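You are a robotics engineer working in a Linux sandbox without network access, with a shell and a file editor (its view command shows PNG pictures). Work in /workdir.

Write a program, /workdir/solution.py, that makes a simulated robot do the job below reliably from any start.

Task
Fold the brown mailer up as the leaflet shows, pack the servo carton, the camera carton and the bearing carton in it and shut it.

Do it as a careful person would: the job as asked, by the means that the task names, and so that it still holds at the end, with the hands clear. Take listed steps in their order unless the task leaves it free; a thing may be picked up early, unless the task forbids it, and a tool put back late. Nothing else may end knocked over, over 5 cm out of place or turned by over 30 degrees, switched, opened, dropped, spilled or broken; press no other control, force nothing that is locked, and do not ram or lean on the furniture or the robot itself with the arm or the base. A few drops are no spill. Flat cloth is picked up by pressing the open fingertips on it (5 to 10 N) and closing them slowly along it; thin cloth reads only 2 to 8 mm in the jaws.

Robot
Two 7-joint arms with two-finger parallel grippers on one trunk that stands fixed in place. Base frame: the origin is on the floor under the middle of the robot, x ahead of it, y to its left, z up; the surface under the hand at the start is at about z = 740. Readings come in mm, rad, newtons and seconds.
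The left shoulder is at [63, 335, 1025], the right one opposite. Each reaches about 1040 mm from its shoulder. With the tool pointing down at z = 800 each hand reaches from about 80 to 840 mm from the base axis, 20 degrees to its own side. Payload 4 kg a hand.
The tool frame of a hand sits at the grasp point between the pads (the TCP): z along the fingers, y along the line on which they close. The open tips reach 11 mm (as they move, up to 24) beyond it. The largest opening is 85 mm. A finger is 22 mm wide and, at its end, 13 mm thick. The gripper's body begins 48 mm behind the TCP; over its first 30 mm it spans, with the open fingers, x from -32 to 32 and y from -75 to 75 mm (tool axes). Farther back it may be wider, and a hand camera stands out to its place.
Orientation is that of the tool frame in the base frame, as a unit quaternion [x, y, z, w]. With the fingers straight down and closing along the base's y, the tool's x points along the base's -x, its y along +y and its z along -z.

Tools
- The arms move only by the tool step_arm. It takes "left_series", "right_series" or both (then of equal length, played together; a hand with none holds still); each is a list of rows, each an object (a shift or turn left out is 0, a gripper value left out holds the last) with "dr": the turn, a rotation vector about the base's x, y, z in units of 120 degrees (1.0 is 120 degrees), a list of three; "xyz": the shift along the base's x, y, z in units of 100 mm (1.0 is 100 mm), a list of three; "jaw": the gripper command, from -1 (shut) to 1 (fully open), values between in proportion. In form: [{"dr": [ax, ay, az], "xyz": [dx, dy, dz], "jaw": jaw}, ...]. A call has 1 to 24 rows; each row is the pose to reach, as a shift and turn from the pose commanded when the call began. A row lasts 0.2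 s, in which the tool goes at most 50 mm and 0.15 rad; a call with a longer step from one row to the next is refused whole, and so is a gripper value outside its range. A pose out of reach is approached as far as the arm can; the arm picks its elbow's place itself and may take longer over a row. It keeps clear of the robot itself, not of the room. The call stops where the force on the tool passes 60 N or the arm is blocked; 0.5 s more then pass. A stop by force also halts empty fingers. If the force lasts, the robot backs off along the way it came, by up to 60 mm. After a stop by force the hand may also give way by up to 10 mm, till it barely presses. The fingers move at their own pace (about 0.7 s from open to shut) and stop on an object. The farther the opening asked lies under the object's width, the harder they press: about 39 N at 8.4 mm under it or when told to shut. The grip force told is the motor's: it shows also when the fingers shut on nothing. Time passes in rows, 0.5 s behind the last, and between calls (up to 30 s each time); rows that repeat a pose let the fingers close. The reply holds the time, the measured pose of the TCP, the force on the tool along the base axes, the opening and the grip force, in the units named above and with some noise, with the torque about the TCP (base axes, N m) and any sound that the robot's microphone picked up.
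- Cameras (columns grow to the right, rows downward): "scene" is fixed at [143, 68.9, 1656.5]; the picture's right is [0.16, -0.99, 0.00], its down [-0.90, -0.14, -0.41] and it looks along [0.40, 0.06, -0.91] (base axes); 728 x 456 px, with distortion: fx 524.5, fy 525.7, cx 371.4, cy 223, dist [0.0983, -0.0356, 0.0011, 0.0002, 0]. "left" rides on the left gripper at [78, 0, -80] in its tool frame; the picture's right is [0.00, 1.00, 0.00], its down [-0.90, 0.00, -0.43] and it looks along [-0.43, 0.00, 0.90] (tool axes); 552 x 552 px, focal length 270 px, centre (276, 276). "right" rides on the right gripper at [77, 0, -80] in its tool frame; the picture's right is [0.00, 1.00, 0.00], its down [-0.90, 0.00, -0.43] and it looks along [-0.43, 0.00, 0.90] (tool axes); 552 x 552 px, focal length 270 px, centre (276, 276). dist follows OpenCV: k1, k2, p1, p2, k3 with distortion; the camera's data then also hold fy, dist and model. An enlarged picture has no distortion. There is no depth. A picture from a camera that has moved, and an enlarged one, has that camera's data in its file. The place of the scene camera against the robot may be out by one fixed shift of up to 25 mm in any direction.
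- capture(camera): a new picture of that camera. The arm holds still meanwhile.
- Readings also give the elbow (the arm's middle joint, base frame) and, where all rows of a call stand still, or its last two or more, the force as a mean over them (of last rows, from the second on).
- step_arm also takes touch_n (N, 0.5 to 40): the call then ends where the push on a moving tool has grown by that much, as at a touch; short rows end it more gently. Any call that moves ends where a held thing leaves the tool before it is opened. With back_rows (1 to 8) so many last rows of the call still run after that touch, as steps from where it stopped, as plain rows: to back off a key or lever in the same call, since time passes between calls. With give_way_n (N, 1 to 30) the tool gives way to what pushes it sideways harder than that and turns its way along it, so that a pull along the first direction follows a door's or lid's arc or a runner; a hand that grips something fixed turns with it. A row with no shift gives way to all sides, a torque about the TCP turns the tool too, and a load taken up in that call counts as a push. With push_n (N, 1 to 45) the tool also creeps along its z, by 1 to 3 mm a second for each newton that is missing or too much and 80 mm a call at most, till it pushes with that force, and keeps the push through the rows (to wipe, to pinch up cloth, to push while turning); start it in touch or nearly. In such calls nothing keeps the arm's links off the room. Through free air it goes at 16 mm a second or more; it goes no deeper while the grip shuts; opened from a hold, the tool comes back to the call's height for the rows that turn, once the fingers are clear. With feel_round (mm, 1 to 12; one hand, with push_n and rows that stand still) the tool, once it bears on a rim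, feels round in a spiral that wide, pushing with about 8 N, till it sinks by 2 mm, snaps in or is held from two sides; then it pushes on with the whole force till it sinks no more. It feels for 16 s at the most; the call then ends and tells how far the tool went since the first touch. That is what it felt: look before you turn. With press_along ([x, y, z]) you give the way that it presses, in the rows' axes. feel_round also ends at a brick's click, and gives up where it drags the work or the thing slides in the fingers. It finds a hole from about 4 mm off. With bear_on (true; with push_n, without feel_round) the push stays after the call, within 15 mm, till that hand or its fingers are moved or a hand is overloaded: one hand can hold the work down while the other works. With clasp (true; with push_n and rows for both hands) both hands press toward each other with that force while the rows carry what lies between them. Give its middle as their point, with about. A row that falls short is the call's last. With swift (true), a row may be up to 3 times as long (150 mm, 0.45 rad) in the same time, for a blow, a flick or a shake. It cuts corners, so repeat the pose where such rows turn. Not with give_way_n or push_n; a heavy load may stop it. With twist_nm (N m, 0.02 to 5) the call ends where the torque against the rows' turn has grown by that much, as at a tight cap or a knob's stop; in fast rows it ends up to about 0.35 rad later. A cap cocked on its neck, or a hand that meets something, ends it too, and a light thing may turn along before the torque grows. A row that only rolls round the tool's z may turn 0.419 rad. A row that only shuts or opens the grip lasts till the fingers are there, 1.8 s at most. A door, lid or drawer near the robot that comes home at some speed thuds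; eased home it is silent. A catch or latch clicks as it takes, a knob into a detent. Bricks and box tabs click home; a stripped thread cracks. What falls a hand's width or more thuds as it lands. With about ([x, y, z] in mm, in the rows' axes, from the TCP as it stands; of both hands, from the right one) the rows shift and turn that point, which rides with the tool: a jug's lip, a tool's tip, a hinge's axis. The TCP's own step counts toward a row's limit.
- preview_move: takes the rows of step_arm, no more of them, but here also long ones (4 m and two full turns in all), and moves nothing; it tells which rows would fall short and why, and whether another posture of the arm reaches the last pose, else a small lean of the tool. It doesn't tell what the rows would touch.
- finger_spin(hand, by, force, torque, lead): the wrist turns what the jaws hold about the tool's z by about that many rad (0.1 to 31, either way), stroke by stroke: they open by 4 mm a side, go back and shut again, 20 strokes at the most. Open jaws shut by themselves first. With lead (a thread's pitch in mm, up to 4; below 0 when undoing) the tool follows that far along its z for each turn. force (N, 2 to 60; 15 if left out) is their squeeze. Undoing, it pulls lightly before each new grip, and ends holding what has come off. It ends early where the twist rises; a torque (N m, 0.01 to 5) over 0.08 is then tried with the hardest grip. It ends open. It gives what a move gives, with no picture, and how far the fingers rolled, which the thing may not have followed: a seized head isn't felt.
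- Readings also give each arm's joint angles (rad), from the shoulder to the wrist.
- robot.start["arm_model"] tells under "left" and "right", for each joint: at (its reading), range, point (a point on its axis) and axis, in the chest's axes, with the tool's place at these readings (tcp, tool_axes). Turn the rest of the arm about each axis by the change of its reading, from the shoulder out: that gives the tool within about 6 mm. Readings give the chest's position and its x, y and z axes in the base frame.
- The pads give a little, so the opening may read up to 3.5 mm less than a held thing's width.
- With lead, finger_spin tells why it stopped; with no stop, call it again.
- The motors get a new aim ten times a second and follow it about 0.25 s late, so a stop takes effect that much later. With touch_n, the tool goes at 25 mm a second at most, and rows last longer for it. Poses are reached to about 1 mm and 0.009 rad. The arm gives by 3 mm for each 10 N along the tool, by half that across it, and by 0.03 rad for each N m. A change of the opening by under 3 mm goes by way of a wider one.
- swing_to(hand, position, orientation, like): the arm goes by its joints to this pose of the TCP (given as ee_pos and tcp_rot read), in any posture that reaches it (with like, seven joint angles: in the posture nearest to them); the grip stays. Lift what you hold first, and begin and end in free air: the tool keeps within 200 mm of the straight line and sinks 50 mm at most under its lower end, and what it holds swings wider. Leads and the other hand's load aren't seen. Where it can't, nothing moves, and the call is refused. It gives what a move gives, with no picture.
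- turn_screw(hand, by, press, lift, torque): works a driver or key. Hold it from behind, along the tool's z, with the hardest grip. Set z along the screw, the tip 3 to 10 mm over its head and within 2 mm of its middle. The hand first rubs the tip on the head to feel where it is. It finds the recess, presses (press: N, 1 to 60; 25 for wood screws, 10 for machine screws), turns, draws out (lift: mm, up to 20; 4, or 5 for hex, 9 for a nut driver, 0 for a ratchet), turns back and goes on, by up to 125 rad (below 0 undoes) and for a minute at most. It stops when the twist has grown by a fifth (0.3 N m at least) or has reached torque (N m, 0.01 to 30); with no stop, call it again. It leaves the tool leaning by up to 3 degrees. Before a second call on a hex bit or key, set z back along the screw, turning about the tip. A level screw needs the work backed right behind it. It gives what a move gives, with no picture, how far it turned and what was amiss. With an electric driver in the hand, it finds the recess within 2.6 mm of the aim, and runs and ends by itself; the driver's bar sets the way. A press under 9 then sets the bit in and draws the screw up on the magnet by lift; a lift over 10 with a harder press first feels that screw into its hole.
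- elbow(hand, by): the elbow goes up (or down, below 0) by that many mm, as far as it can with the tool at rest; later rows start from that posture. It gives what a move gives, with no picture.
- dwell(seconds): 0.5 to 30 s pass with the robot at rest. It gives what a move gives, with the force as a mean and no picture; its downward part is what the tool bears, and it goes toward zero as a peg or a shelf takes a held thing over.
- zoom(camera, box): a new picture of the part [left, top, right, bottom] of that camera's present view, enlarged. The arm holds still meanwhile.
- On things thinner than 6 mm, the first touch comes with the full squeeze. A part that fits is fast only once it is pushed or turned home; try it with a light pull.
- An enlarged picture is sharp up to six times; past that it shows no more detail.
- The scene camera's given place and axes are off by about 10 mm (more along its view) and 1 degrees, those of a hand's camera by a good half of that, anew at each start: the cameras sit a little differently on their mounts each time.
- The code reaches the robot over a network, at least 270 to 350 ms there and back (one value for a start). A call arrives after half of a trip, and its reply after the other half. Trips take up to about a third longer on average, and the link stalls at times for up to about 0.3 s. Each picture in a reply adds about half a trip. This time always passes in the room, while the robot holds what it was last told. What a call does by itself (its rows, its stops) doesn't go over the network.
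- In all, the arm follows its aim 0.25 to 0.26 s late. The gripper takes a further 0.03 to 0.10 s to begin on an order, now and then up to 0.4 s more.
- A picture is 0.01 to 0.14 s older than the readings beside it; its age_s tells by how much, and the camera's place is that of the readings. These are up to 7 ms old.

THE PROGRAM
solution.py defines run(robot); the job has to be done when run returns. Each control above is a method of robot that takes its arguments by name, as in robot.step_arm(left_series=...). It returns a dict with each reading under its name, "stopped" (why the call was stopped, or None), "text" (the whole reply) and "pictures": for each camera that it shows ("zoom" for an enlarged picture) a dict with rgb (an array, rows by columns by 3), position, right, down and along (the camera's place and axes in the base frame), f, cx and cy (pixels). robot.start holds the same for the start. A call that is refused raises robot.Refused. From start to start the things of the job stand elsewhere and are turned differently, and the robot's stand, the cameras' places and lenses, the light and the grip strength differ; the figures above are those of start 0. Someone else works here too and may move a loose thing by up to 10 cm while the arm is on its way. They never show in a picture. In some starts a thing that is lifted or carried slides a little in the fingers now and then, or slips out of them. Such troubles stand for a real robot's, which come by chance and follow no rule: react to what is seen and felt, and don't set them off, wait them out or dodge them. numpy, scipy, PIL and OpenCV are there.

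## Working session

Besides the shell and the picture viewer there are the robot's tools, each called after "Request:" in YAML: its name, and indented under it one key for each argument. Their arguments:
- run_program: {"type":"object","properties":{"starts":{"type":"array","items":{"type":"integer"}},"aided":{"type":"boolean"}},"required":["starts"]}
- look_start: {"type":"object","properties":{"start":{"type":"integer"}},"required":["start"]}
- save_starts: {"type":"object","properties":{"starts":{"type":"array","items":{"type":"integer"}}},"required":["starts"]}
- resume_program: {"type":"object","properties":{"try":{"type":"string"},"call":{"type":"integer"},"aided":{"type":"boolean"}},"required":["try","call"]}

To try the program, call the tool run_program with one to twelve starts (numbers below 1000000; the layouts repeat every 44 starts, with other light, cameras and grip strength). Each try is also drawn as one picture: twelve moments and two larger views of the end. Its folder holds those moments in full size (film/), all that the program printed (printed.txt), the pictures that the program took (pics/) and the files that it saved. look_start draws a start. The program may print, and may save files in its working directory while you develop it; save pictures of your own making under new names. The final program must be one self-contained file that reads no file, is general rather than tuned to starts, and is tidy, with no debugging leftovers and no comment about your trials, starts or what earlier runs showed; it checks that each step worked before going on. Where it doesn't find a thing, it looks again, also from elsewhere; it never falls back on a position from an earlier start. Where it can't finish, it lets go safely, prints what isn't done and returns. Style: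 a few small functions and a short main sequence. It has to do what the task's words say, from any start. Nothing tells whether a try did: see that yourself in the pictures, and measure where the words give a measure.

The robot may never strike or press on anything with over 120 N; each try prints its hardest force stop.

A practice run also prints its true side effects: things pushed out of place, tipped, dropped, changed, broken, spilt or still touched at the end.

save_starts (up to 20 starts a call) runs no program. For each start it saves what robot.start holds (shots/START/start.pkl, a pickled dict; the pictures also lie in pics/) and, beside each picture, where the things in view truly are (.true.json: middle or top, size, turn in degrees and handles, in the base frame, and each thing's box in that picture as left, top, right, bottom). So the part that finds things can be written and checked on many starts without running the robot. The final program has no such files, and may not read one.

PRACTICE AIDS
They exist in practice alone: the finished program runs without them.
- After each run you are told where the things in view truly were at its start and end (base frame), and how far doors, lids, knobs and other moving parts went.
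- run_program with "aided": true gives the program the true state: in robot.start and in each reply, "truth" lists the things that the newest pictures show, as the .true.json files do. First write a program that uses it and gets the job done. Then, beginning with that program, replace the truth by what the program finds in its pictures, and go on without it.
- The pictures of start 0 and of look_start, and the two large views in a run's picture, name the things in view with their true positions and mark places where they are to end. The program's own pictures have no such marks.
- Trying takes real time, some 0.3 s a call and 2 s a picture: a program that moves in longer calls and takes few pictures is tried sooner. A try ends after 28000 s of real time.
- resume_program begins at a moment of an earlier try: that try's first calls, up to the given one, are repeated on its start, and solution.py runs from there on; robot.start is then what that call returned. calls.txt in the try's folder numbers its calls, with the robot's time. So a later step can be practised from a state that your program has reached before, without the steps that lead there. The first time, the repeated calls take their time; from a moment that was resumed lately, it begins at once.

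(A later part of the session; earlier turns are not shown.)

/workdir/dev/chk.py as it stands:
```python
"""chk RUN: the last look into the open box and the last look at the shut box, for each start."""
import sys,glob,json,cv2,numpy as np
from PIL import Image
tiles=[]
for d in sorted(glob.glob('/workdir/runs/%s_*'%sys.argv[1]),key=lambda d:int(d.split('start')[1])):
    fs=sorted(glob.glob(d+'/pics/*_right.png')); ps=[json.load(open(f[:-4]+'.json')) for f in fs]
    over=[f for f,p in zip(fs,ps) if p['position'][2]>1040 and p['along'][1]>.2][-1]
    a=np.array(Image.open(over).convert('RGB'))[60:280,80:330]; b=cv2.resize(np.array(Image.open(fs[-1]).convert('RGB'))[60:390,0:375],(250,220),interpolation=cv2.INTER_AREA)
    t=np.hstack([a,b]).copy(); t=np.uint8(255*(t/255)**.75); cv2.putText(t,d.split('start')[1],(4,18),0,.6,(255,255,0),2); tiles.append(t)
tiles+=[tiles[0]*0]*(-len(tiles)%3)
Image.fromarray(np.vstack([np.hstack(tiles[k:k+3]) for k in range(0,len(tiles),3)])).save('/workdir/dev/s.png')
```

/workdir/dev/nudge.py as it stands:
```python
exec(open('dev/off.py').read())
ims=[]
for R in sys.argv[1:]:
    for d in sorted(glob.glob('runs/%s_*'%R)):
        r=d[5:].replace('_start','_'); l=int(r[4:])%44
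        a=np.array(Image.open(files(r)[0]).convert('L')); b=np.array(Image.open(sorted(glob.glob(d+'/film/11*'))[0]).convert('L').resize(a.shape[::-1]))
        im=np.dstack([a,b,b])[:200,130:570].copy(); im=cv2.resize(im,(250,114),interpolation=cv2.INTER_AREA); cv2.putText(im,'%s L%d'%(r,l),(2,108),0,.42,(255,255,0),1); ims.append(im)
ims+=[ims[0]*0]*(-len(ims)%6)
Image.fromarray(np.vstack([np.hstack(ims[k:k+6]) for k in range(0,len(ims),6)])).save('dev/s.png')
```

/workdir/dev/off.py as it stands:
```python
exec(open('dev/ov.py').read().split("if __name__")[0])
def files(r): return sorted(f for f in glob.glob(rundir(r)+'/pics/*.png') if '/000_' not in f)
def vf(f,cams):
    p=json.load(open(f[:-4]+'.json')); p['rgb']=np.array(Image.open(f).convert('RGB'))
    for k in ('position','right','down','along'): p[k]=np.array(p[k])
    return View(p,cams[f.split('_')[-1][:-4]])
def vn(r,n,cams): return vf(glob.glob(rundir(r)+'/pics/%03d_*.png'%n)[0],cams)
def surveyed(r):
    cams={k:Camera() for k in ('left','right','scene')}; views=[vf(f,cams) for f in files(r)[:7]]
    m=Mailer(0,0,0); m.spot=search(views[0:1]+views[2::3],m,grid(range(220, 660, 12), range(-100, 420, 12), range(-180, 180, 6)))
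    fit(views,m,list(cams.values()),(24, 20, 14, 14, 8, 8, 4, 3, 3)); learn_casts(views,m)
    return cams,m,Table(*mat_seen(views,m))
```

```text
truly, parts that move: brown mailer left outer wall turns from 90 (shut) to 0 (open) degrees: -0 at the start, -0.1 to 90.5 on the way, 89.5 at the end; brown mailer left back ear turns from 90 (shut) to 0 (open) degrees: 0 at the start, -0.9 to 148.5 on the way, 91 at the end; brown mailer back wall turns from 90 (shut) to 0 (open) degrees: -0 at the start, -0.1 to 92.4 on the way, 91.2 at the end; brown mailer left wall top turns from 90 (shut) to 0 (open) degrees: -0 at the start, -3.4 to 89.2 on the way, 88.2 at the end; brown mailer left front ear turns from 90 (shut) to 0 (open) degrees: -0 at the start, -13.9 to 145.6 on the way, 89.4 at the end; brown mailer front wall turns from 90 (shut) to 0 (open) degrees: 0 at the start, 0 to 145.1 on the way, 89.2 at the end; brown mailer left inner wall turns from 90 (shut) to 0 (open) degrees: -0 at the start, -0 to 124.6 on the way, 91.1 at the end; brown mailer right inner wall turns from 90 (shut) to 0 (open) degrees: -0 at the start, -0 to 127 on the way, 92.3 at the end
The mailer is folded, packed and shut.

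start 722: the program ran to its end; ended at 1321 s after 602 calls; force stops 0; side effects: none; picture: runs/083_start722/film.png
truly, at the start (base frame, mm): brown mailer middle [473.0, 155.0, 741.0], turned -91.0 degrees; servo carton middle [605.0, -86.0, 750.0], turned 161.0 degrees; brown mailer inside top [477.0, 155.0, 742.0], turned -91.0 degrees; camera carton middle [455.0, -183.0, 748.0], turned -177.0 degrees; bearing carton middle [551.0, -212.0, 748.0], turned 114.0 degrees; brown mailer left outer wall middle [475.0, 273.0, 741.0], turned to -0.0 degrees (shut 90.0, open 0.0); blue plug middle [579.0, -385.0, 745.0], turned -90.0 degrees; brown mailer left wall top middle [475.0, 306.0, 741.0], turned to -0.0 degrees (shut 90.0, open 0.0); brown mailer left back ear middle [554.0, 261.0, 741.0], turned to 0.0 degrees (shut 90.0, open 0.0); brown mailer right inner wall middle [470.0, -27.0, 741.0], turned to -0.0 degrees (shut 90.0, open 0.0); blue lead middle [471.0, -415.0, 742.0]; brown mailer left inner wall middle [476.0, 338.0, 741.0], turned to -0.0 degrees (shut 90.0, open 0.0); brown mailer left front ear middle [394.0, 263.0, 741.0], turned to -0.0 degrees (shut 90.0, open 0.0); brown mailer back wall middle [554.0, 154.0, 741.0], turned to -0.0 degrees (shut 90.0, open 0.0); brown mailer front wall middle [391.0, 157.0, 741.0], turned to 0.0 degrees (shut 90.0, open 0.0); brown mailer right wall top middle [470.0, 5.0, 741.0], turned to -0.0 degrees (shut 90.0, open 0.0)
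truly, at the end (base frame, mm): brown mailer middle [472.0, 143.0, 741.0], turned -78.0 degrees; claw link middle [395.0, 495.0, 757.0], turned -90.0 degrees; pin cap middle [395.0, 418.0, 752.0], turned 90.0 degrees; gear arm middle [460.0, 495.0, 757.0], turned -90.0 degrees; pin cap middle [460.0, 418.0, 752.0], turned 90.0 degrees; brown mailer right wall top middle [490.0, 60.0, 802.0], turned to 86.2 degrees (shut 90.0, open 0.0); brown mailer right front ear middle [461.0, 54.0, 770.0], turned to 89.4 degrees (shut 90.0, open 0.0); parts board middle [510.0, 470.0, 747.0], turned -90.0 degrees; brown mailer right outer wall middle [491.0, 57.0, 772.0], turned to 89.6 degrees (shut 90.0, open 0.0); brown mailer right lid wing middle [489.0, 68.0, 778.0], turned to 92.0 degrees (shut 90.0, open 0.0); brown mailer right inner wall middle [489.0, 63.0, 773.0], turned to 93.1 degrees (shut 90.0, open 0.0); brown mailer left wall top middle [455.0, 225.0, 802.0], turned to 83.8 degrees (shut 90.0, open 0.0); right claw finger middle [582.0, 512.0, 764.0], turned -90.0 degrees; brown mailer lid middle [473.0, 143.0, 800.0], turned to 91.0 degrees (shut 90.0, open 0.0); brown mailer front wall middle [422.0, 132.0, 771.0], turned to 89.2 degrees (shut 90.0, open 0.0); brown mailer tuck flap middle [424.0, 132.0, 771.0], turned to 88.6 degrees (shut 90.0, open 0.0)
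truly, parts that move: brown mailer left outer wall turns from 90 (shut) to 0 (open) degrees: -0 at the start, -0.1 to 90.7 on the way, 89.6 at the end; brown mailer left wall top turns from 90 (shut) to 0 (open) degrees: -0 at the start, -2.4 to 87.8 on the way, 83.8 at the end; brown mailer left back ear turns from 90 (shut) to 0 (open) degrees: 0 at the start, -1.3 to 149.7 on the way, 89.4 at the end; brown mailer right inner wall turns from 90 (shut) to 0 (open) degrees: -0 at the start, -0 to 126.7 on the way, 93.1 at the end; brown mailer left inner wall turns from 90 (shut) to 0 (open) degrees: -0 at the start, -0 to 127.4 on the way, 95.4 at the end; brown mailer left front ear turns from 90 (shut) to 0 (open) degrees: -0 at the start, -13.4 to 151.4 on the way, 89.4 at the end; brown mailer back wall turns from 90 (shut) to 0 (open) degrees: -0 at the start, -0.1 to 91.3 on the way, 91.2 at the end; brown mailer front wall turns from 90 (shut) to 0 (open) degrees: 0 at the start, 0 to 144.8 on the way, 89.2 at the end
The mailer is folded, packed and shut.

start 726: the program ran to its end; ended at 1293 s after 604 calls; force stops 0; side effects: none; picture: runs/083_start726/film.png
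truly, at the start (base frame, mm): brown mailer middle [537.0, 191.0, 741.0], turned -138.0 degrees; servo carton middle [454.0, -123.0, 750.0], turned 54.0 degrees; brown mailer inside top [539.0, 188.0, 742.0], turned -138.0 degrees; camera carton middle [742.0, -167.0, 748.0], turned 144.0 degrees; bearing carton middle [658.0, -143.0, 748.0], turned 157.0 degrees; brown mailer front wall middle [483.0, 252.0, 741.0], turned to 0.0 degrees (shut 90.0, open 0.0); brown mailer right front ear middle [404.0, 180.0, 741.0], turned to -0.0 degrees (shut 90.0, open 0.0); brown mailer left front ear middle [563.0, 322.0, 741.0], turned to -0.0 degrees (shut 90.0, open 0.0); brown mailer right outer wall middle [449.0, 113.0, 741.0], turned to -0.0 degrees (shut 90.0, open 0.0); brown mailer left outer wall middle [625.0, 269.0, 741.0], turned to -0.0 degrees (shut 90.0, open 0.0); pin cap middle [510.0, 418.0, 752.0], turned 90.0 degrees; pin cap middle [445.0, 418.0, 752.0], turned 90.0 degrees; brown mailer back wall middle [591.0, 130.0, 741.0], turned to -0.0 degrees (shut 90.0, open 0.0); brown mailer right wall top middle [424.0, 91.0, 741.0], turned to -0.0 degrees (shut 90.0, open 0.0); brown mailer left wall top middle [649.0, 291.0, 741.0], turned to -0.0 degrees (shut 90.0, open 0.0); blue lead middle [521.0, -415.0, 742.0]
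truly, at the end (base frame, mm): brown mailer middle [470.0, 142.0, 741.0], turned -78.0 degrees; claw link middle [445.0, 495.0, 757.0], turned -90.0 degrees; pin cap middle [445.0, 418.0, 752.0], turned 90.0 degrees; brown mailer right wall top middle [488.0, 60.0, 802.0], turned to 84.6 degrees (shut 90.0, open 0.0); gear arm middle [510.0, 495.0, 757.0], turned -90.0 degrees; brown mailer right front ear middle [460.0, 53.0, 770.0], turned to 89.4 degrees (shut 90.0, open 0.0); pin cap middle [510.0, 418.0, 752.0], turned 90.0 degrees; brown mailer right outer wall middle [489.0, 57.0, 772.0], turned to 89.6 degrees (shut 90.0, open 0.0); brown mailer right lid wing middle [488.0, 67.0, 778.0], turned to 90.9 degrees (shut 90.0, open 0.0); brown mailer right inner wall middle [487.0, 63.0, 773.0], turned to 94.7 degrees (shut 90.0, open 0.0); parts board middle [560.0, 470.0, 747.0], turned -90.0 degrees; brown mailer left wall top middle [452.0, 225.0, 802.0], turned to 84.1 degrees (shut 90.0, open 0.0); brown mailer lid middle [471.0, 142.0, 800.0], turned to 91.5 degrees (shut 90.0, open 0.0); brown mailer front wall middle [420.0, 131.0, 771.0], turned to 89.8 degrees (shut 90.0, open 0.0); brown mailer tuck flap middle [422.0, 131.0, 771.0], turned to 88.0 degrees (shut 90.0, open 0.0); brown mailer left outer wall middle [451.0, 227.0, 772.0], turned to 89.6 degrees (shut 90.0, open 0.0)
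truly, parts that move: brown mailer front wall turns from 90 (shut) to 0 (open) degrees: 0 at the start, 0 to 143.2 on the way, 89.8 at the end; brown mailer right front ear turns from 90 (shut) to 0 (open) degrees: -0 at the start, -9.9 to 149.4 on the way, 89.4 at the end; brown mailer left front ear turns from 90 (shut) to 0 (open) degrees: -0 at the start, -9.9 to 144.2 on the way, 89.4 at the end; brown mailer right outer wall turns from 90 (shut) to 0 (open) degrees: -0 at the start, -2.1 to 90.5 on the way, 89.6 at the end; brown mailer left outer wall turns from 90 (shut) to 0 (open) degrees: -0 at the start, -0.1 to 90.5 on the way, 89.6 at the end; brown mailer back wall turns from 90 (shut) to 0 (open) degrees: -0 at the start, -0.1 to 141.1 on the way, 90.6 at the end; brown mailer right wall top turns from 90 (shut) to 0 (open) degrees: -0 at the start, -3 to 90 on the way, 84.6 at the end; brown mailer left wall top turns from 90 (shut) to 0 (open) degrees: -0 at the start, -2.8 to 87.9 on the way, 84.1 at the end
The mailer is folded, packed and shut.

start 728: the program ran to its end; ended at 1324 s after 623 calls; force stops 0; side effects: none; picture: runs/083_start728/film.png
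truly, at the start (base frame, mm): brown mailer middle [450.0, 177.0, 741.0], turned -29.0 degrees; servo carton middle [425.0, -64.0, 750.0], turned -123.0 degrees; brown mailer inside top [452.0, 180.0, 742.0], turned -29.0 degrees; camera carton middle [518.0, -21.0, 748.0], turned 20.0 degrees; bearing carton middle [596.0, -4.0, 748.0], turned 157.0 degrees; brown mailer left back ear middle [396.0, 299.0, 741.0], turned to 0.0 degrees (shut 90.0, open 0.0); brown mailer left lid wing middle [442.0, 367.0, 741.0], turned to 0.0 degrees (shut 90.0, open 0.0); brown mailer back wall middle [490.0, 248.0, 741.0], turned to -0.0 degrees (shut 90.0, open 0.0); brown mailer lid middle [529.0, 318.0, 741.0], turned to -0.0 degrees (shut 90.0, open 0.0); blue plug middle [528.0, -335.0, 745.0], turned -90.0 degrees; brown mailer right front ear middle [504.0, 55.0, 741.0], turned to -0.0 degrees (shut 90.0, open 0.0); brown mailer left outer wall middle [347.0, 234.0, 741.0], turned to -0.0 degrees (shut 90.0, open 0.0); pin cap middle [410.0, 468.0, 752.0], turned 90.0 degrees; brown mailer left wall top middle [318.0, 250.0, 741.0], turned to -0.0 degrees (shut 90.0, open 0.0); brown mailer tuck flap middle [566.0, 385.0, 741.0], turned to -0.0 degrees (shut 90.0, open 0.0); brown mailer left inner wall middle [290.0, 266.0, 741.0], turned to -0.0 degrees (shut 90.0, open 0.0)
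truly, at the end (base frame, mm): brown mailer middle [478.0, 153.0, 741.0], turned -79.0 degrees; pin cap middle [345.0, 468.0, 752.0], turned 90.0 degrees; pin cap middle [410.0, 468.0, 752.0], turned 90.0 degrees; claw link middle [345.0, 545.0, 757.0], turned -90.0 degrees; gear arm middle [410.0, 545.0, 757.0], turned -90.0 degrees; parts board middle [460.0, 520.0, 747.0], turned -90.0 degrees; brown mailer right wall top middle [494.0, 70.0, 802.0], turned to 87.2 degrees (shut 90.0, open 0.0); brown mailer right front ear middle [466.0, 64.0, 770.0], turned to 89.4 degrees (shut 90.0, open 0.0); gear cover middle [538.0, 478.0, 756.0], turned -90.0 degrees; brown mailer right outer wall middle [495.0, 67.0, 772.0], turned to 89.6 degrees (shut 90.0, open 0.0); right claw finger middle [532.0, 562.0, 764.0], turned -90.0 degrees; brown mailer right lid wing middle [493.0, 78.0, 778.0], turned to 91.9 degrees (shut 90.0, open 0.0); brown mailer right inner wall middle [493.0, 73.0, 773.0], turned to 92.1 degrees (shut 90.0, open 0.0); brown mailer left wall top middle [462.0, 236.0, 802.0], turned to 84.0 degrees (shut 90.0, open 0.0); brown mailer lid middle [478.0, 153.0, 800.0], turned to 91.1 degrees (shut 90.0, open 0.0); brown mailer front wall middle [427.0, 143.0, 771.0], turned to 89.4 degrees (shut 90.0, open 0.0)
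truly, parts that move: brown mailer left back ear turns from 90 (shut) to 0 (open) degrees: 0 at the start, -1 to 150.4 on the way, 91.1 at the end; brown mailer left lid wing turns from 90 (shut) to 0 (open) degrees: 0 at the start, 0 to 165.9 on the way, 92.3 at the end; brown mailer back wall turns from 90 (shut) to 0 (open) degrees: -0 at the start, -0.1 to 92.4 on the way, 91 at the end; brown mailer lid turns from 90 (shut) to 0 (open) degrees: -0 at the start, -0.1 to 91.3 on the way, 91.1 at the end; brown mailer right front ear turns from 90 (shut) to 0 (open) degrees: -0 at the start, -11.5 to 152.3 on the way, 89.4 at the end; brown mailer left outer wall turns from 90 (shut) to 0 (open) degrees: -0 at the start, -0 to 90.6 on the way, 89.6 at the end; brown mailer left wall top turns from 90 (shut) to 0 (open) degrees: -0 at the start, -2.7 to 87.9 on the way, 84 at the end; brown mailer tuck flap turns from 90 (shut) to 0 (open) degrees: -0 at the start, -35 to 115.9 on the way, 88.4 at the end
The mailer is folded, packed and shut.
```

```bash
cd /workdir; export OMP_NUM_THREADS=1 OPENBLAS_NUM_THREADS=1; python3 dev/nudge.py 083; cp dev/s.png dev/s1.png; python3 dev/chk.py 083; python3 -c "
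from PIL import Image
a,b=Image.open('dev/s.png'),Image.open('dev/s1.png'); S=Image.new('RGB',(1500,a.height+b.height)); S.paste(a,(0,0)); S.paste(b,(0,a.height)); S.save('dev/s.png')"
```

```text
(no output)
```

View /workdir/dev/s.png

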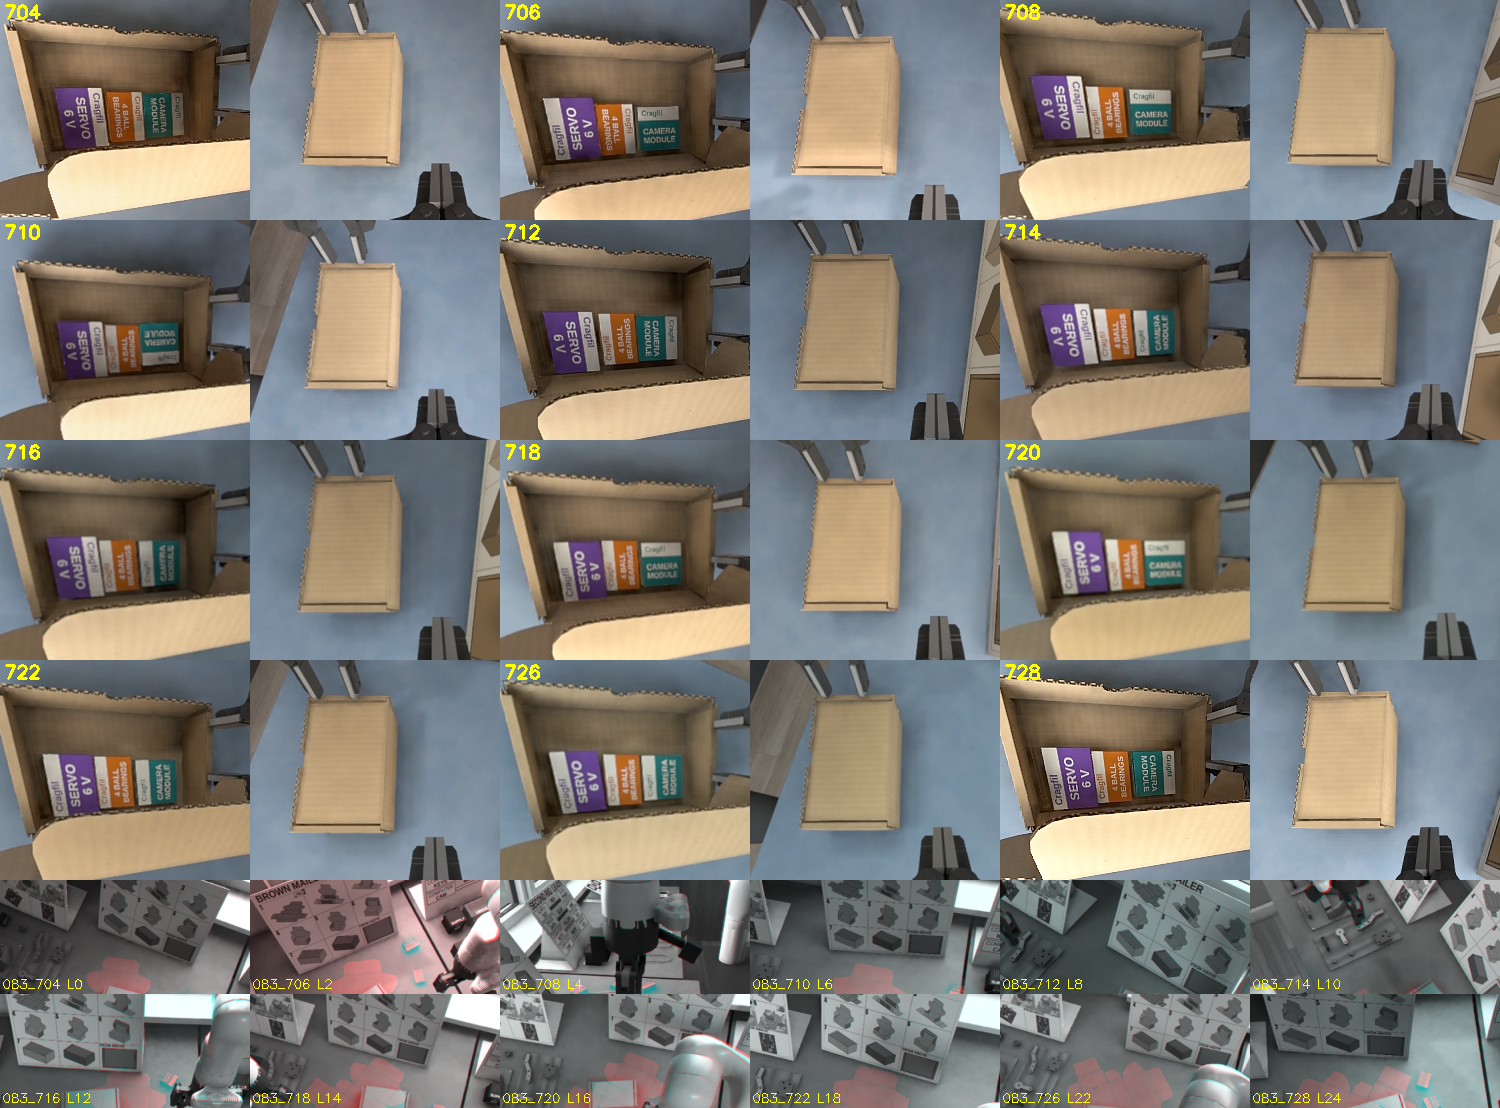

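```bash
cd /workdir; ls runs/083_start726/film; python3 - <<'E'
from PIL import Image
import glob
S=Image.new('RGB',(1500,700))
for r,s in enumerate((726,722,728)):
    fs=sorted(glob.glob('runs/083_start%d/film/*'%s))[1:5]
    for k,f in enumerate(fs): S.paste(Image.open(f).convert('RGB').resize((375,233)),(k*375,r*233))
S.save('dev/s.png')
E
ls runs/079_start140 runs/077_start135; dev/L 079_start140 6 2>&1 | head -20 | cut -c1-220
```

```text
00_0s.png
01_59s.png
02_106s.png
03_170s.png
04_283s.png
05_434s.png
06_550s.png
07_690s.png
08_820s.png
09_995s.png
10_1148s.png
11_1293s.png
runs/077_start135:
calls.txt
film
film.png
joints.txt
log.txt
pics
printed.txt
solution.py
state01.pk
state02.pk
state03.pk
state04.pk
state05.pk
state06.pk
state07.pk
state08.pk
state09.pk
state10.pk
state11.pk
state12.pk
state13.pk
state14.pk
state15.pk
state16.pk
state17.pk
state18.pk
state19.pk
state20.pk
state21.pk
state22.pk
state23.pk
state24.pk
state25.pk
trace.pk

runs/079_start140:
calls.txt
film
film.png
joints.txt
log.txt
pics
printed.txt
solution.py
state01.pk
state02.pk
state03.pk
state04.pk
state05.pk
state06.pk
state07.pk
state08.pk
state09.pk
state10.pk
state11.pk
state12.pk
state13.pk
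state14.pk
state15.pk
state16.pk
state17.pk
state18.pk
state19.pk
state20.pk
state21.pk
state22.pk
state23.pk
state24.pk
state25.pk
trace.pk
#181 STEP 6 move_on
#193 STEP 7 fold_ear left back
#211 confirm left back ear 88 | Fr 86/87 Ba 74/74 Li 1/6 LBE 89/88
#211 STEP 8 fold_ear left front
#222 confirm left front ear 88 | Fr 78/78 Ba 74/73 LFE 87/88 LBE 89/88
#222 STEP 9 fold_ear right back
#242 confirm right back ear 88 | Fr 78/78 Ba 75/75 Li 1/5 LFE 87/90 LBE 89/91 RBE 90/88
#242 STEP 10 fold_ear right front
#253 confirm right front ear 88 | Fr 78/77 Ba 75/75 Li 1/6 LFE 87/92 LBE 89/88 RFE 86/88 RBE 90/88
#253 STEP 11 square_walls right
#265 confirm back 84 | Fr 86/80 Ba 83/84 Li 1/7 LFE 87/88 LBE 89/88 RFE 86/88 RBE 90/88
#265 STEP 12 raise_side right
#276 confirm right inner 29 | Fr 86/86 Ba 83/77 Li 1/7 LFE 87/88 LBE 89/88 RFE 86/88 RBE 90/88 RI 28/29
#288 confirm right outer 44 | Fr 86/80 Ba 83/84 Li 1/6 LFE 87/88 LBE 89/88 RFE 86/88 RBE 90/88 RO 44/44 RI 25/27
#288 STEP 13 raise_side left
#308 confirm left inner 30 | Fr 86/86 Ba 83/77 Li 1/7 LFE 87/88 LBE 89/88 LI 29/30 RFE 86/88 RBE 90/88 RO 43/42
#321 confirm left outer 43 | Fr 86/84 Ba 83/83 Li 1/6 LFE 87/88 LBE 89/88 LO 44/43 LI 26/28 RFE 86/88 RBE 90/88 RO 43/42
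#321 STEP 14 lock_side left
#342 HEARD heard: click
#349 confirm left outer 91 | Fr 85/86 Ba 83/85 Li 1/5 LFE 89/90 LBE 89/90 LO 90/91 LR 84/85 LI 96/95 RFE 86/88 RBE 90/88 RO 43/42
```

View /workdir/dev/s.png

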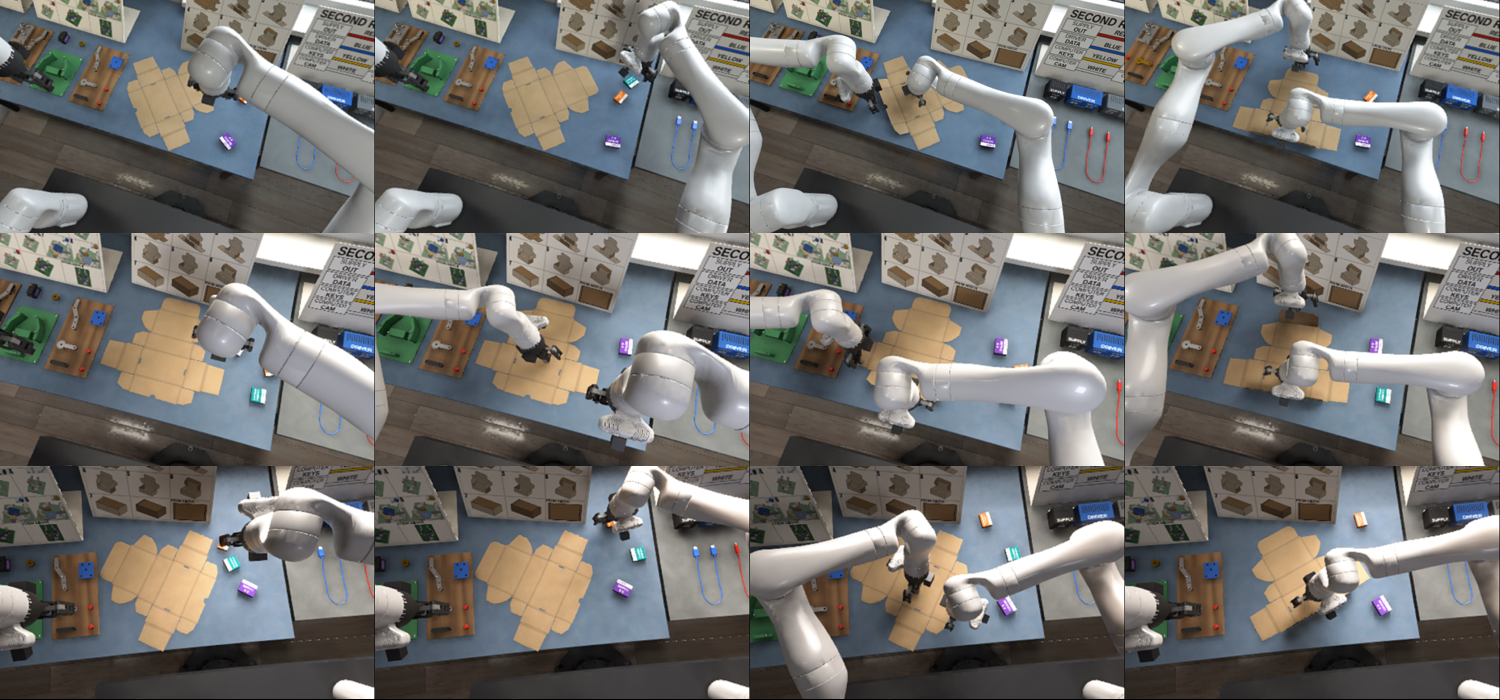

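```bash
cd /workdir; grep -n "STEP 5\|STEP 6\|confirm tuck\|confirm back" runs/079_start140/log.txt | head -5 | cut -c1-200; dev/J 079_start140 158 174 | cut -c1-170
```

```text
36:#134 STEP 5 raise_back left t=289 02:21:56
41:#152  confirm tuck 31 | Fr 86/85 Tu 30/31 LFE -1/-8 RFE -1/-8
46:#175  confirm back 83 | Fr 86/86 Ba 83/83 Tu 5/5
48:#181 STEP 6 move_on t=408 02:23:48
77:#265  confirm back 84 | Fr 86/80 Ba 83/84 Li 1/7 LFE 87/88 LBE 89/88 RFE 86/88 RBE 90/88
#158 | [294 9 27] F[1 0 0] | [1 -190 7] F[0 0 1] 
#159 | [294 9 27] F[0 0 0] | [2 -190 6] F[-3 -3 19] 
#160 | [292 7 100] F[-1 0 0] | [2 -190 6] F[-2 -3 24] 
#161 | [239 17 101] F[0 0 0] | [2 -190 6] F[-4 -4 24] 
#162 | swing | [238 15 100] F[1 0 0] | [2 -190 6] F[-4 -4 24] 
#164 | [238 17 13] F[0 0 0] | [1 -189 6] F[-3 -4 24] 
#165 | [216 17 31] F[2 3 2] | [1 -189 6] F[-2 -4 24] 
#166 | [210 15 31] F[-1 -1 4] | [1 -189 6] F[-2 -3 24] 
#167 | [-94 16 123] F[3 -1 0] | [1 -189 6] F[-3 -2 24] 
#168 | [-101 15 112] F[3 -2 1] | [1 -189 6] F[-2 -2 24] 
#169 | dwell | [-101 16 112] F[3 -1 1] | [1 -189 6] F[-2 -3 24] 
#170 | [52 16 192] F[1 0 6] | [1 -189 6] F[-2 -2 23] 
#171 | [62 15 188] F[0 0 2] | [1 -189 6] F[-3 -2 24] 
#172 | [62 15 244] F[1 -1 0] | [1 -189 6] F[-2 -3 23] 
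#173 | [-11 15 246] F[0 0 0] | [1 -189 6] F[-3 -3 24] 
```

Request:
run_program:
  starts: [705,707,709,715,719,721,723,725,729,730,731,733]

```text
start 705: the program ran to its end; ended at 1269 s after 589 calls; force stops 0; side effects: none; picture: runs/084_start705/film.png
truly, at the start (base frame, mm): brown mailer middle [362.0, 41.0, 741.0], turned -60.0 degrees; servo carton middle [616.0, -171.0, 750.0], turned -77.0 degrees; brown mailer inside top [365.0, 43.0, 742.0], turned -60.0 degrees; camera carton middle [364.0, -217.0, 748.0], turned 135.0 degrees; bearing carton middle [640.0, -253.0, 748.0], turned 41.0 degrees; blue plug middle [529.0, -435.0, 745.0], turned -90.0 degrees; blue plug middle [529.0, -495.0, 745.0], turned -90.0 degrees; brown mailer back wall middle [432.0, 82.0, 741.0], turned to -0.0 degrees (shut 90.0, open 0.0); blue lead middle [421.0, -465.0, 742.0]; brown mailer lid middle [501.0, 122.0, 741.0], turned to -0.0 degrees (shut 90.0, open 0.0); brown mailer left back ear middle [377.0, 173.0, 741.0], turned to 0.0 degrees (shut 90.0, open 0.0); brown mailer left lid wing middle [452.0, 208.0, 741.0], turned to 0.0 degrees (shut 90.0, open 0.0); brown mailer right inner wall middle [453.0, -117.0, 741.0], turned to -0.0 degrees (shut 90.0, open 0.0); brown mailer right back ear middle [484.0, -11.0, 741.0], turned to 0.0 degrees (shut 90.0, open 0.0); brown mailer right lid wing middle [552.0, 36.0, 741.0], turned to 0.0 degrees (shut 90.0, open 0.0); brown mailer tuck flap middle [568.0, 160.0, 741.0], turned to -0.0 degrees (shut 90.0, open 0.0)
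truly, at the end (base frame, mm): claw link middle [345.0, 445.0, 757.0], turned -90.0 degrees; gear arm middle [410.0, 445.0, 757.0], turned -90.0 degrees; brown mailer right wall top middle [490.0, 23.0, 802.0], turned to 85.6 degrees (shut 90.0, open 0.0); pin cap middle [345.0, 368.0, 752.0], turned 90.0 degrees; pin cap middle [410.0, 368.0, 752.0], turned 90.0 degrees; brown mailer right front ear middle [461.0, 18.0, 770.0], turned to 89.4 degrees (shut 90.0, open 0.0); parts board middle [460.0, 420.0, 747.0], turned -90.0 degrees; brown mailer right lid wing middle [489.0, 31.0, 778.0], turned to 90.7 degrees (shut 90.0, open 0.0); brown mailer right outer wall middle [490.0, 20.0, 772.0], turned to 89.6 degrees (shut 90.0, open 0.0); brown mailer right inner wall middle [489.0, 26.0, 773.0], turned to 93.7 degrees (shut 90.0, open 0.0); right claw finger middle [532.0, 462.0, 764.0], turned -90.0 degrees; brown mailer lid middle [474.0, 106.0, 800.0], turned to 91.7 degrees (shut 90.0, open 0.0); brown mailer front wall middle [422.0, 96.0, 771.0], turned to 90.2 degrees (shut 90.0, open 0.0); brown mailer tuck flap middle [425.0, 96.0, 771.0], turned to 87.8 degrees (shut 90.0, open 0.0); gear cover middle [538.0, 378.0, 756.0], turned -90.0 degrees; thumb nut middle [580.0, 560.0, 748.0], turned 90.0 degrees
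truly, parts that move: brown mailer back wall turns from 90 (shut) to 0 (open) degrees: -0 at the start, -0.1 to 92.4 on the way, 90.2 at the end; brown mailer lid turns from 90 (shut) to 0 (open) degrees: -0 at the start, -0 to 91.8 on the way, 91.7 at the end; brown mailer left back ear turns from 90 (shut) to 0 (open) degrees: 0 at the start, -0.9 to 146.4 on the way, 91.1 at the end; brown mailer left lid wing turns from 90 (shut) to 0 (open) degrees: 0 at the start, 0 to 164 on the way, 90 at the end; brown mailer right inner wall turns from 90 (shut) to 0 (open) degrees: -0 at the start, -0 to 124.6 on the way, 93.7 at the end; brown mailer right back ear turns from 90 (shut) to 0 (open) degrees: 0 at the start, -8.4 to 146.8 on the way, 89.5 at the end; brown mailer right lid wing turns from 90 (shut) to 0 (open) degrees: 0 at the start, 0 to 164.5 on the way, 90.7 at the end; brown mailer tuck flap turns from 90 (shut) to 0 (open) degrees: -0 at the start, -35.5 to 115.2 on the way, 87.8 at the end
The mailer is folded, packed and shut.

start 707: the program ran to its end; ended at 1333 s after 604 calls; force stops 0; side effects: none; picture: runs/084_start707/film.png
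truly, at the start (base frame, mm): brown mailer middle [441.0, 123.0, 741.0], turned -100.0 degrees; servo carton middle [483.0, -199.0, 750.0], turned -113.0 degrees; brown mailer inside top [445.0, 122.0, 743.0], turned -100.0 degrees; camera carton middle [531.0, -108.0, 748.0], turned 179.0 degrees; bearing carton middle [656.0, -165.0, 748.0], turned 37.0 degrees; brown mailer left outer wall middle [462.0, 239.0, 741.0], turned to -0.0 degrees (shut 90.0, open 0.0); brown mailer left wall top middle [468.0, 271.0, 741.0], turned to 0.0 degrees (shut 90.0, open 0.0); brown mailer left back ear middle [539.0, 214.0, 741.0], turned to 0.0 degrees (shut 90.0, open 0.0); blue plug middle [529.0, -385.0, 745.0], turned -90.0 degrees; brown mailer left inner wall middle [473.0, 303.0, 741.0], turned to 0.0 degrees (shut 90.0, open 0.0); brown mailer right inner wall middle [410.0, -57.0, 741.0], turned to -0.0 degrees (shut 90.0, open 0.0); brown mailer left front ear middle [381.0, 242.0, 741.0], turned to -0.0 degrees (shut 90.0, open 0.0); brown mailer back wall middle [522.0, 109.0, 741.0], turned to 0.0 degrees (shut 90.0, open 0.0); brown mailer left lid wing middle [618.0, 193.0, 741.0], turned to -0.0 degrees (shut 90.0, open 0.0); brown mailer right wall top middle [415.0, -25.0, 741.0], turned to -0.0 degrees (shut 90.0, open 0.0); blue lead middle [421.0, -415.0, 742.0]
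truly, at the end (base frame, mm): brown mailer middle [472.0, 142.0, 741.0], turned -78.0 degrees; claw link middle [345.0, 495.0, 757.0], turned -90.0 degrees; gear arm middle [410.0, 495.0, 757.0], turned -90.0 degrees; pin cap middle [345.0, 418.0, 752.0], turned 90.0 degrees; pin cap middle [410.0, 418.0, 752.0], turned 90.0 degrees; parts board middle [460.0, 470.0, 747.0], turned -90.0 degrees; brown mailer right wall top middle [489.0, 59.0, 802.0], turned to 88.6 degrees (shut 90.0, open 0.0); brown mailer right front ear middle [462.0, 54.0, 769.0], turned to 89.5 degrees (shut 90.0, open 0.0); right claw finger middle [532.0, 512.0, 764.0], turned -90.0 degrees; gear cover middle [538.0, 428.0, 756.0], turned -90.0 degrees; brown mailer right outer wall middle [490.0, 56.0, 772.0], turned to 89.5 degrees (shut 90.0, open 0.0); brown mailer right lid wing middle [492.0, 67.0, 778.0], turned to 90.5 degrees (shut 90.0, open 0.0); brown mailer right inner wall middle [488.0, 62.0, 772.0], turned to 90.7 degrees (shut 90.0, open 0.0); brown mailer left wall top middle [455.0, 225.0, 802.0], turned to 84.1 degrees (shut 90.0, open 0.0); brown mailer lid middle [476.0, 143.0, 801.0], turned to 93.9 degrees (shut 90.0, open 0.0); brown mailer tuck flap middle [426.0, 132.0, 773.0], turned to 85.5 degrees (shut 90.0, open 0.0)
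truly, parts that move: brown mailer left outer wall turns from 90 (shut) to 0 (open) degrees: -0 at the start, -0.1 to 90.6 on the way, 89.6 at the end; brown mailer left wall top turns from 90 (shut) to 0 (open) degrees: 0 at the start, -2.6 to 87.7 on the way, 84.1 at the end; brown mailer left back ear turns from 90 (shut) to 0 (open) degrees: 0 at the start, -1.1 to 145.4 on the way, 89.4 at the end; brown mailer left inner wall turns from 90 (shut) to 0 (open) degrees: 0 at the start, 0 to 126.6 on the way, 95.2 at the end; brown mailer right inner wall turns from 90 (shut) to 0 (open) degrees: -0 at the start, -0 to 125.4 on the way, 90.7 at the end; brown mailer left front ear turns from 90 (shut) to 0 (open) degrees: -0 at the start, -10.6 to 154 on the way, 89.5 at the end; brown mailer back wall turns from 90 (shut) to 0 (open) degrees: 0 at the start, -0.1 to 88.7 on the way, 87.3 at the end; brown mailer left lid wing turns from 90 (shut) to 0 (open) degrees: -0 at the start, -0 to 164.9 on the way, 91 at the end
The mailer is folded, packed and shut.

start 709: the program ran to its end; ended at 1309 s after 621 calls; force stops 1, the hardest at 60 N; side effects: none; picture: runs/084_start709/film.png
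truly, at the start (base frame, mm): brown mailer middle [410.0, 283.0, 741.0], turned -107.0 degrees; servo carton middle [442.0, -26.0, 750.0], turned -147.0 degrees; brown mailer inside top [413.0, 282.0, 742.0], turned -107.0 degrees; camera carton middle [710.0, -7.0, 748.0], turned 25.0 degrees; bearing carton middle [563.0, 28.0, 748.0], turned -55.0 degrees; brown mailer left wall top middle [453.0, 427.0, 741.0], turned to -0.0 degrees (shut 90.0, open 0.0); brown mailer left back ear middle [517.0, 362.0, 741.0], turned to 0.0 degrees (shut 90.0, open 0.0); brown mailer left inner wall middle [462.0, 458.0, 741.0], turned to -0.0 degrees (shut 90.0, open 0.0); brown mailer left outer wall middle [444.0, 396.0, 741.0], turned to -0.0 degrees (shut 90.0, open 0.0); brown mailer right inner wall middle [357.0, 108.0, 741.0], turned to -0.0 degrees (shut 90.0, open 0.0); brown mailer left lid wing middle [594.0, 332.0, 741.0], turned to 0.0 degrees (shut 90.0, open 0.0); brown mailer right wall top middle [366.0, 139.0, 741.0], turned to -0.0 degrees (shut 90.0, open 0.0); brown mailer left front ear middle [364.0, 408.0, 741.0], turned to -0.0 degrees (shut 90.0, open 0.0); gear cover middle [538.0, 578.0, 756.0], turned -90.0 degrees; brown mailer back wall middle [488.0, 260.0, 741.0], turned to -0.0 degrees (shut 90.0, open 0.0); pin cap middle [410.0, 568.0, 752.0], turned 90.0 degrees
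truly, at the end (base frame, mm): brown mailer middle [492.0, 184.0, 741.0], turned -79.0 degrees; pin cap middle [345.0, 568.0, 752.0], turned 90.0 degrees; pin cap middle [410.0, 568.0, 752.0], turned 90.0 degrees; brown mailer left wall top middle [475.0, 267.0, 802.0], turned to 83.8 degrees (shut 90.0, open 0.0); claw link middle [345.0, 645.0, 757.0], turned -90.0 degrees; gear arm middle [410.0, 645.0, 757.0], turned -90.0 degrees; brown mailer right wall top middle [509.0, 102.0, 802.0], turned to 86.9 degrees (shut 90.0, open 0.0); blue lead middle [421.0, -265.0, 742.0]; parts board middle [460.0, 620.0, 747.0], turned -90.0 degrees; gear cover middle [538.0, 578.0, 756.0], turned -90.0 degrees; brown mailer left front ear middle [447.0, 261.0, 770.0], turned to 89.4 degrees (shut 90.0, open 0.0); brown mailer left outer wall middle [475.0, 270.0, 772.0], turned to 89.6 degrees (shut 90.0, open 0.0); brown mailer left lid wing middle [477.0, 260.0, 779.0], turned to 90.6 degrees (shut 90.0, open 0.0); brown mailer right front ear middle [480.0, 96.0, 770.0], turned to 89.4 degrees (shut 90.0, open 0.0); brown mailer left inner wall middle [476.0, 264.0, 773.0], turned to 95.5 degrees (shut 90.0, open 0.0); blue plug middle [529.0, -235.0, 745.0], turned -90.0 degrees
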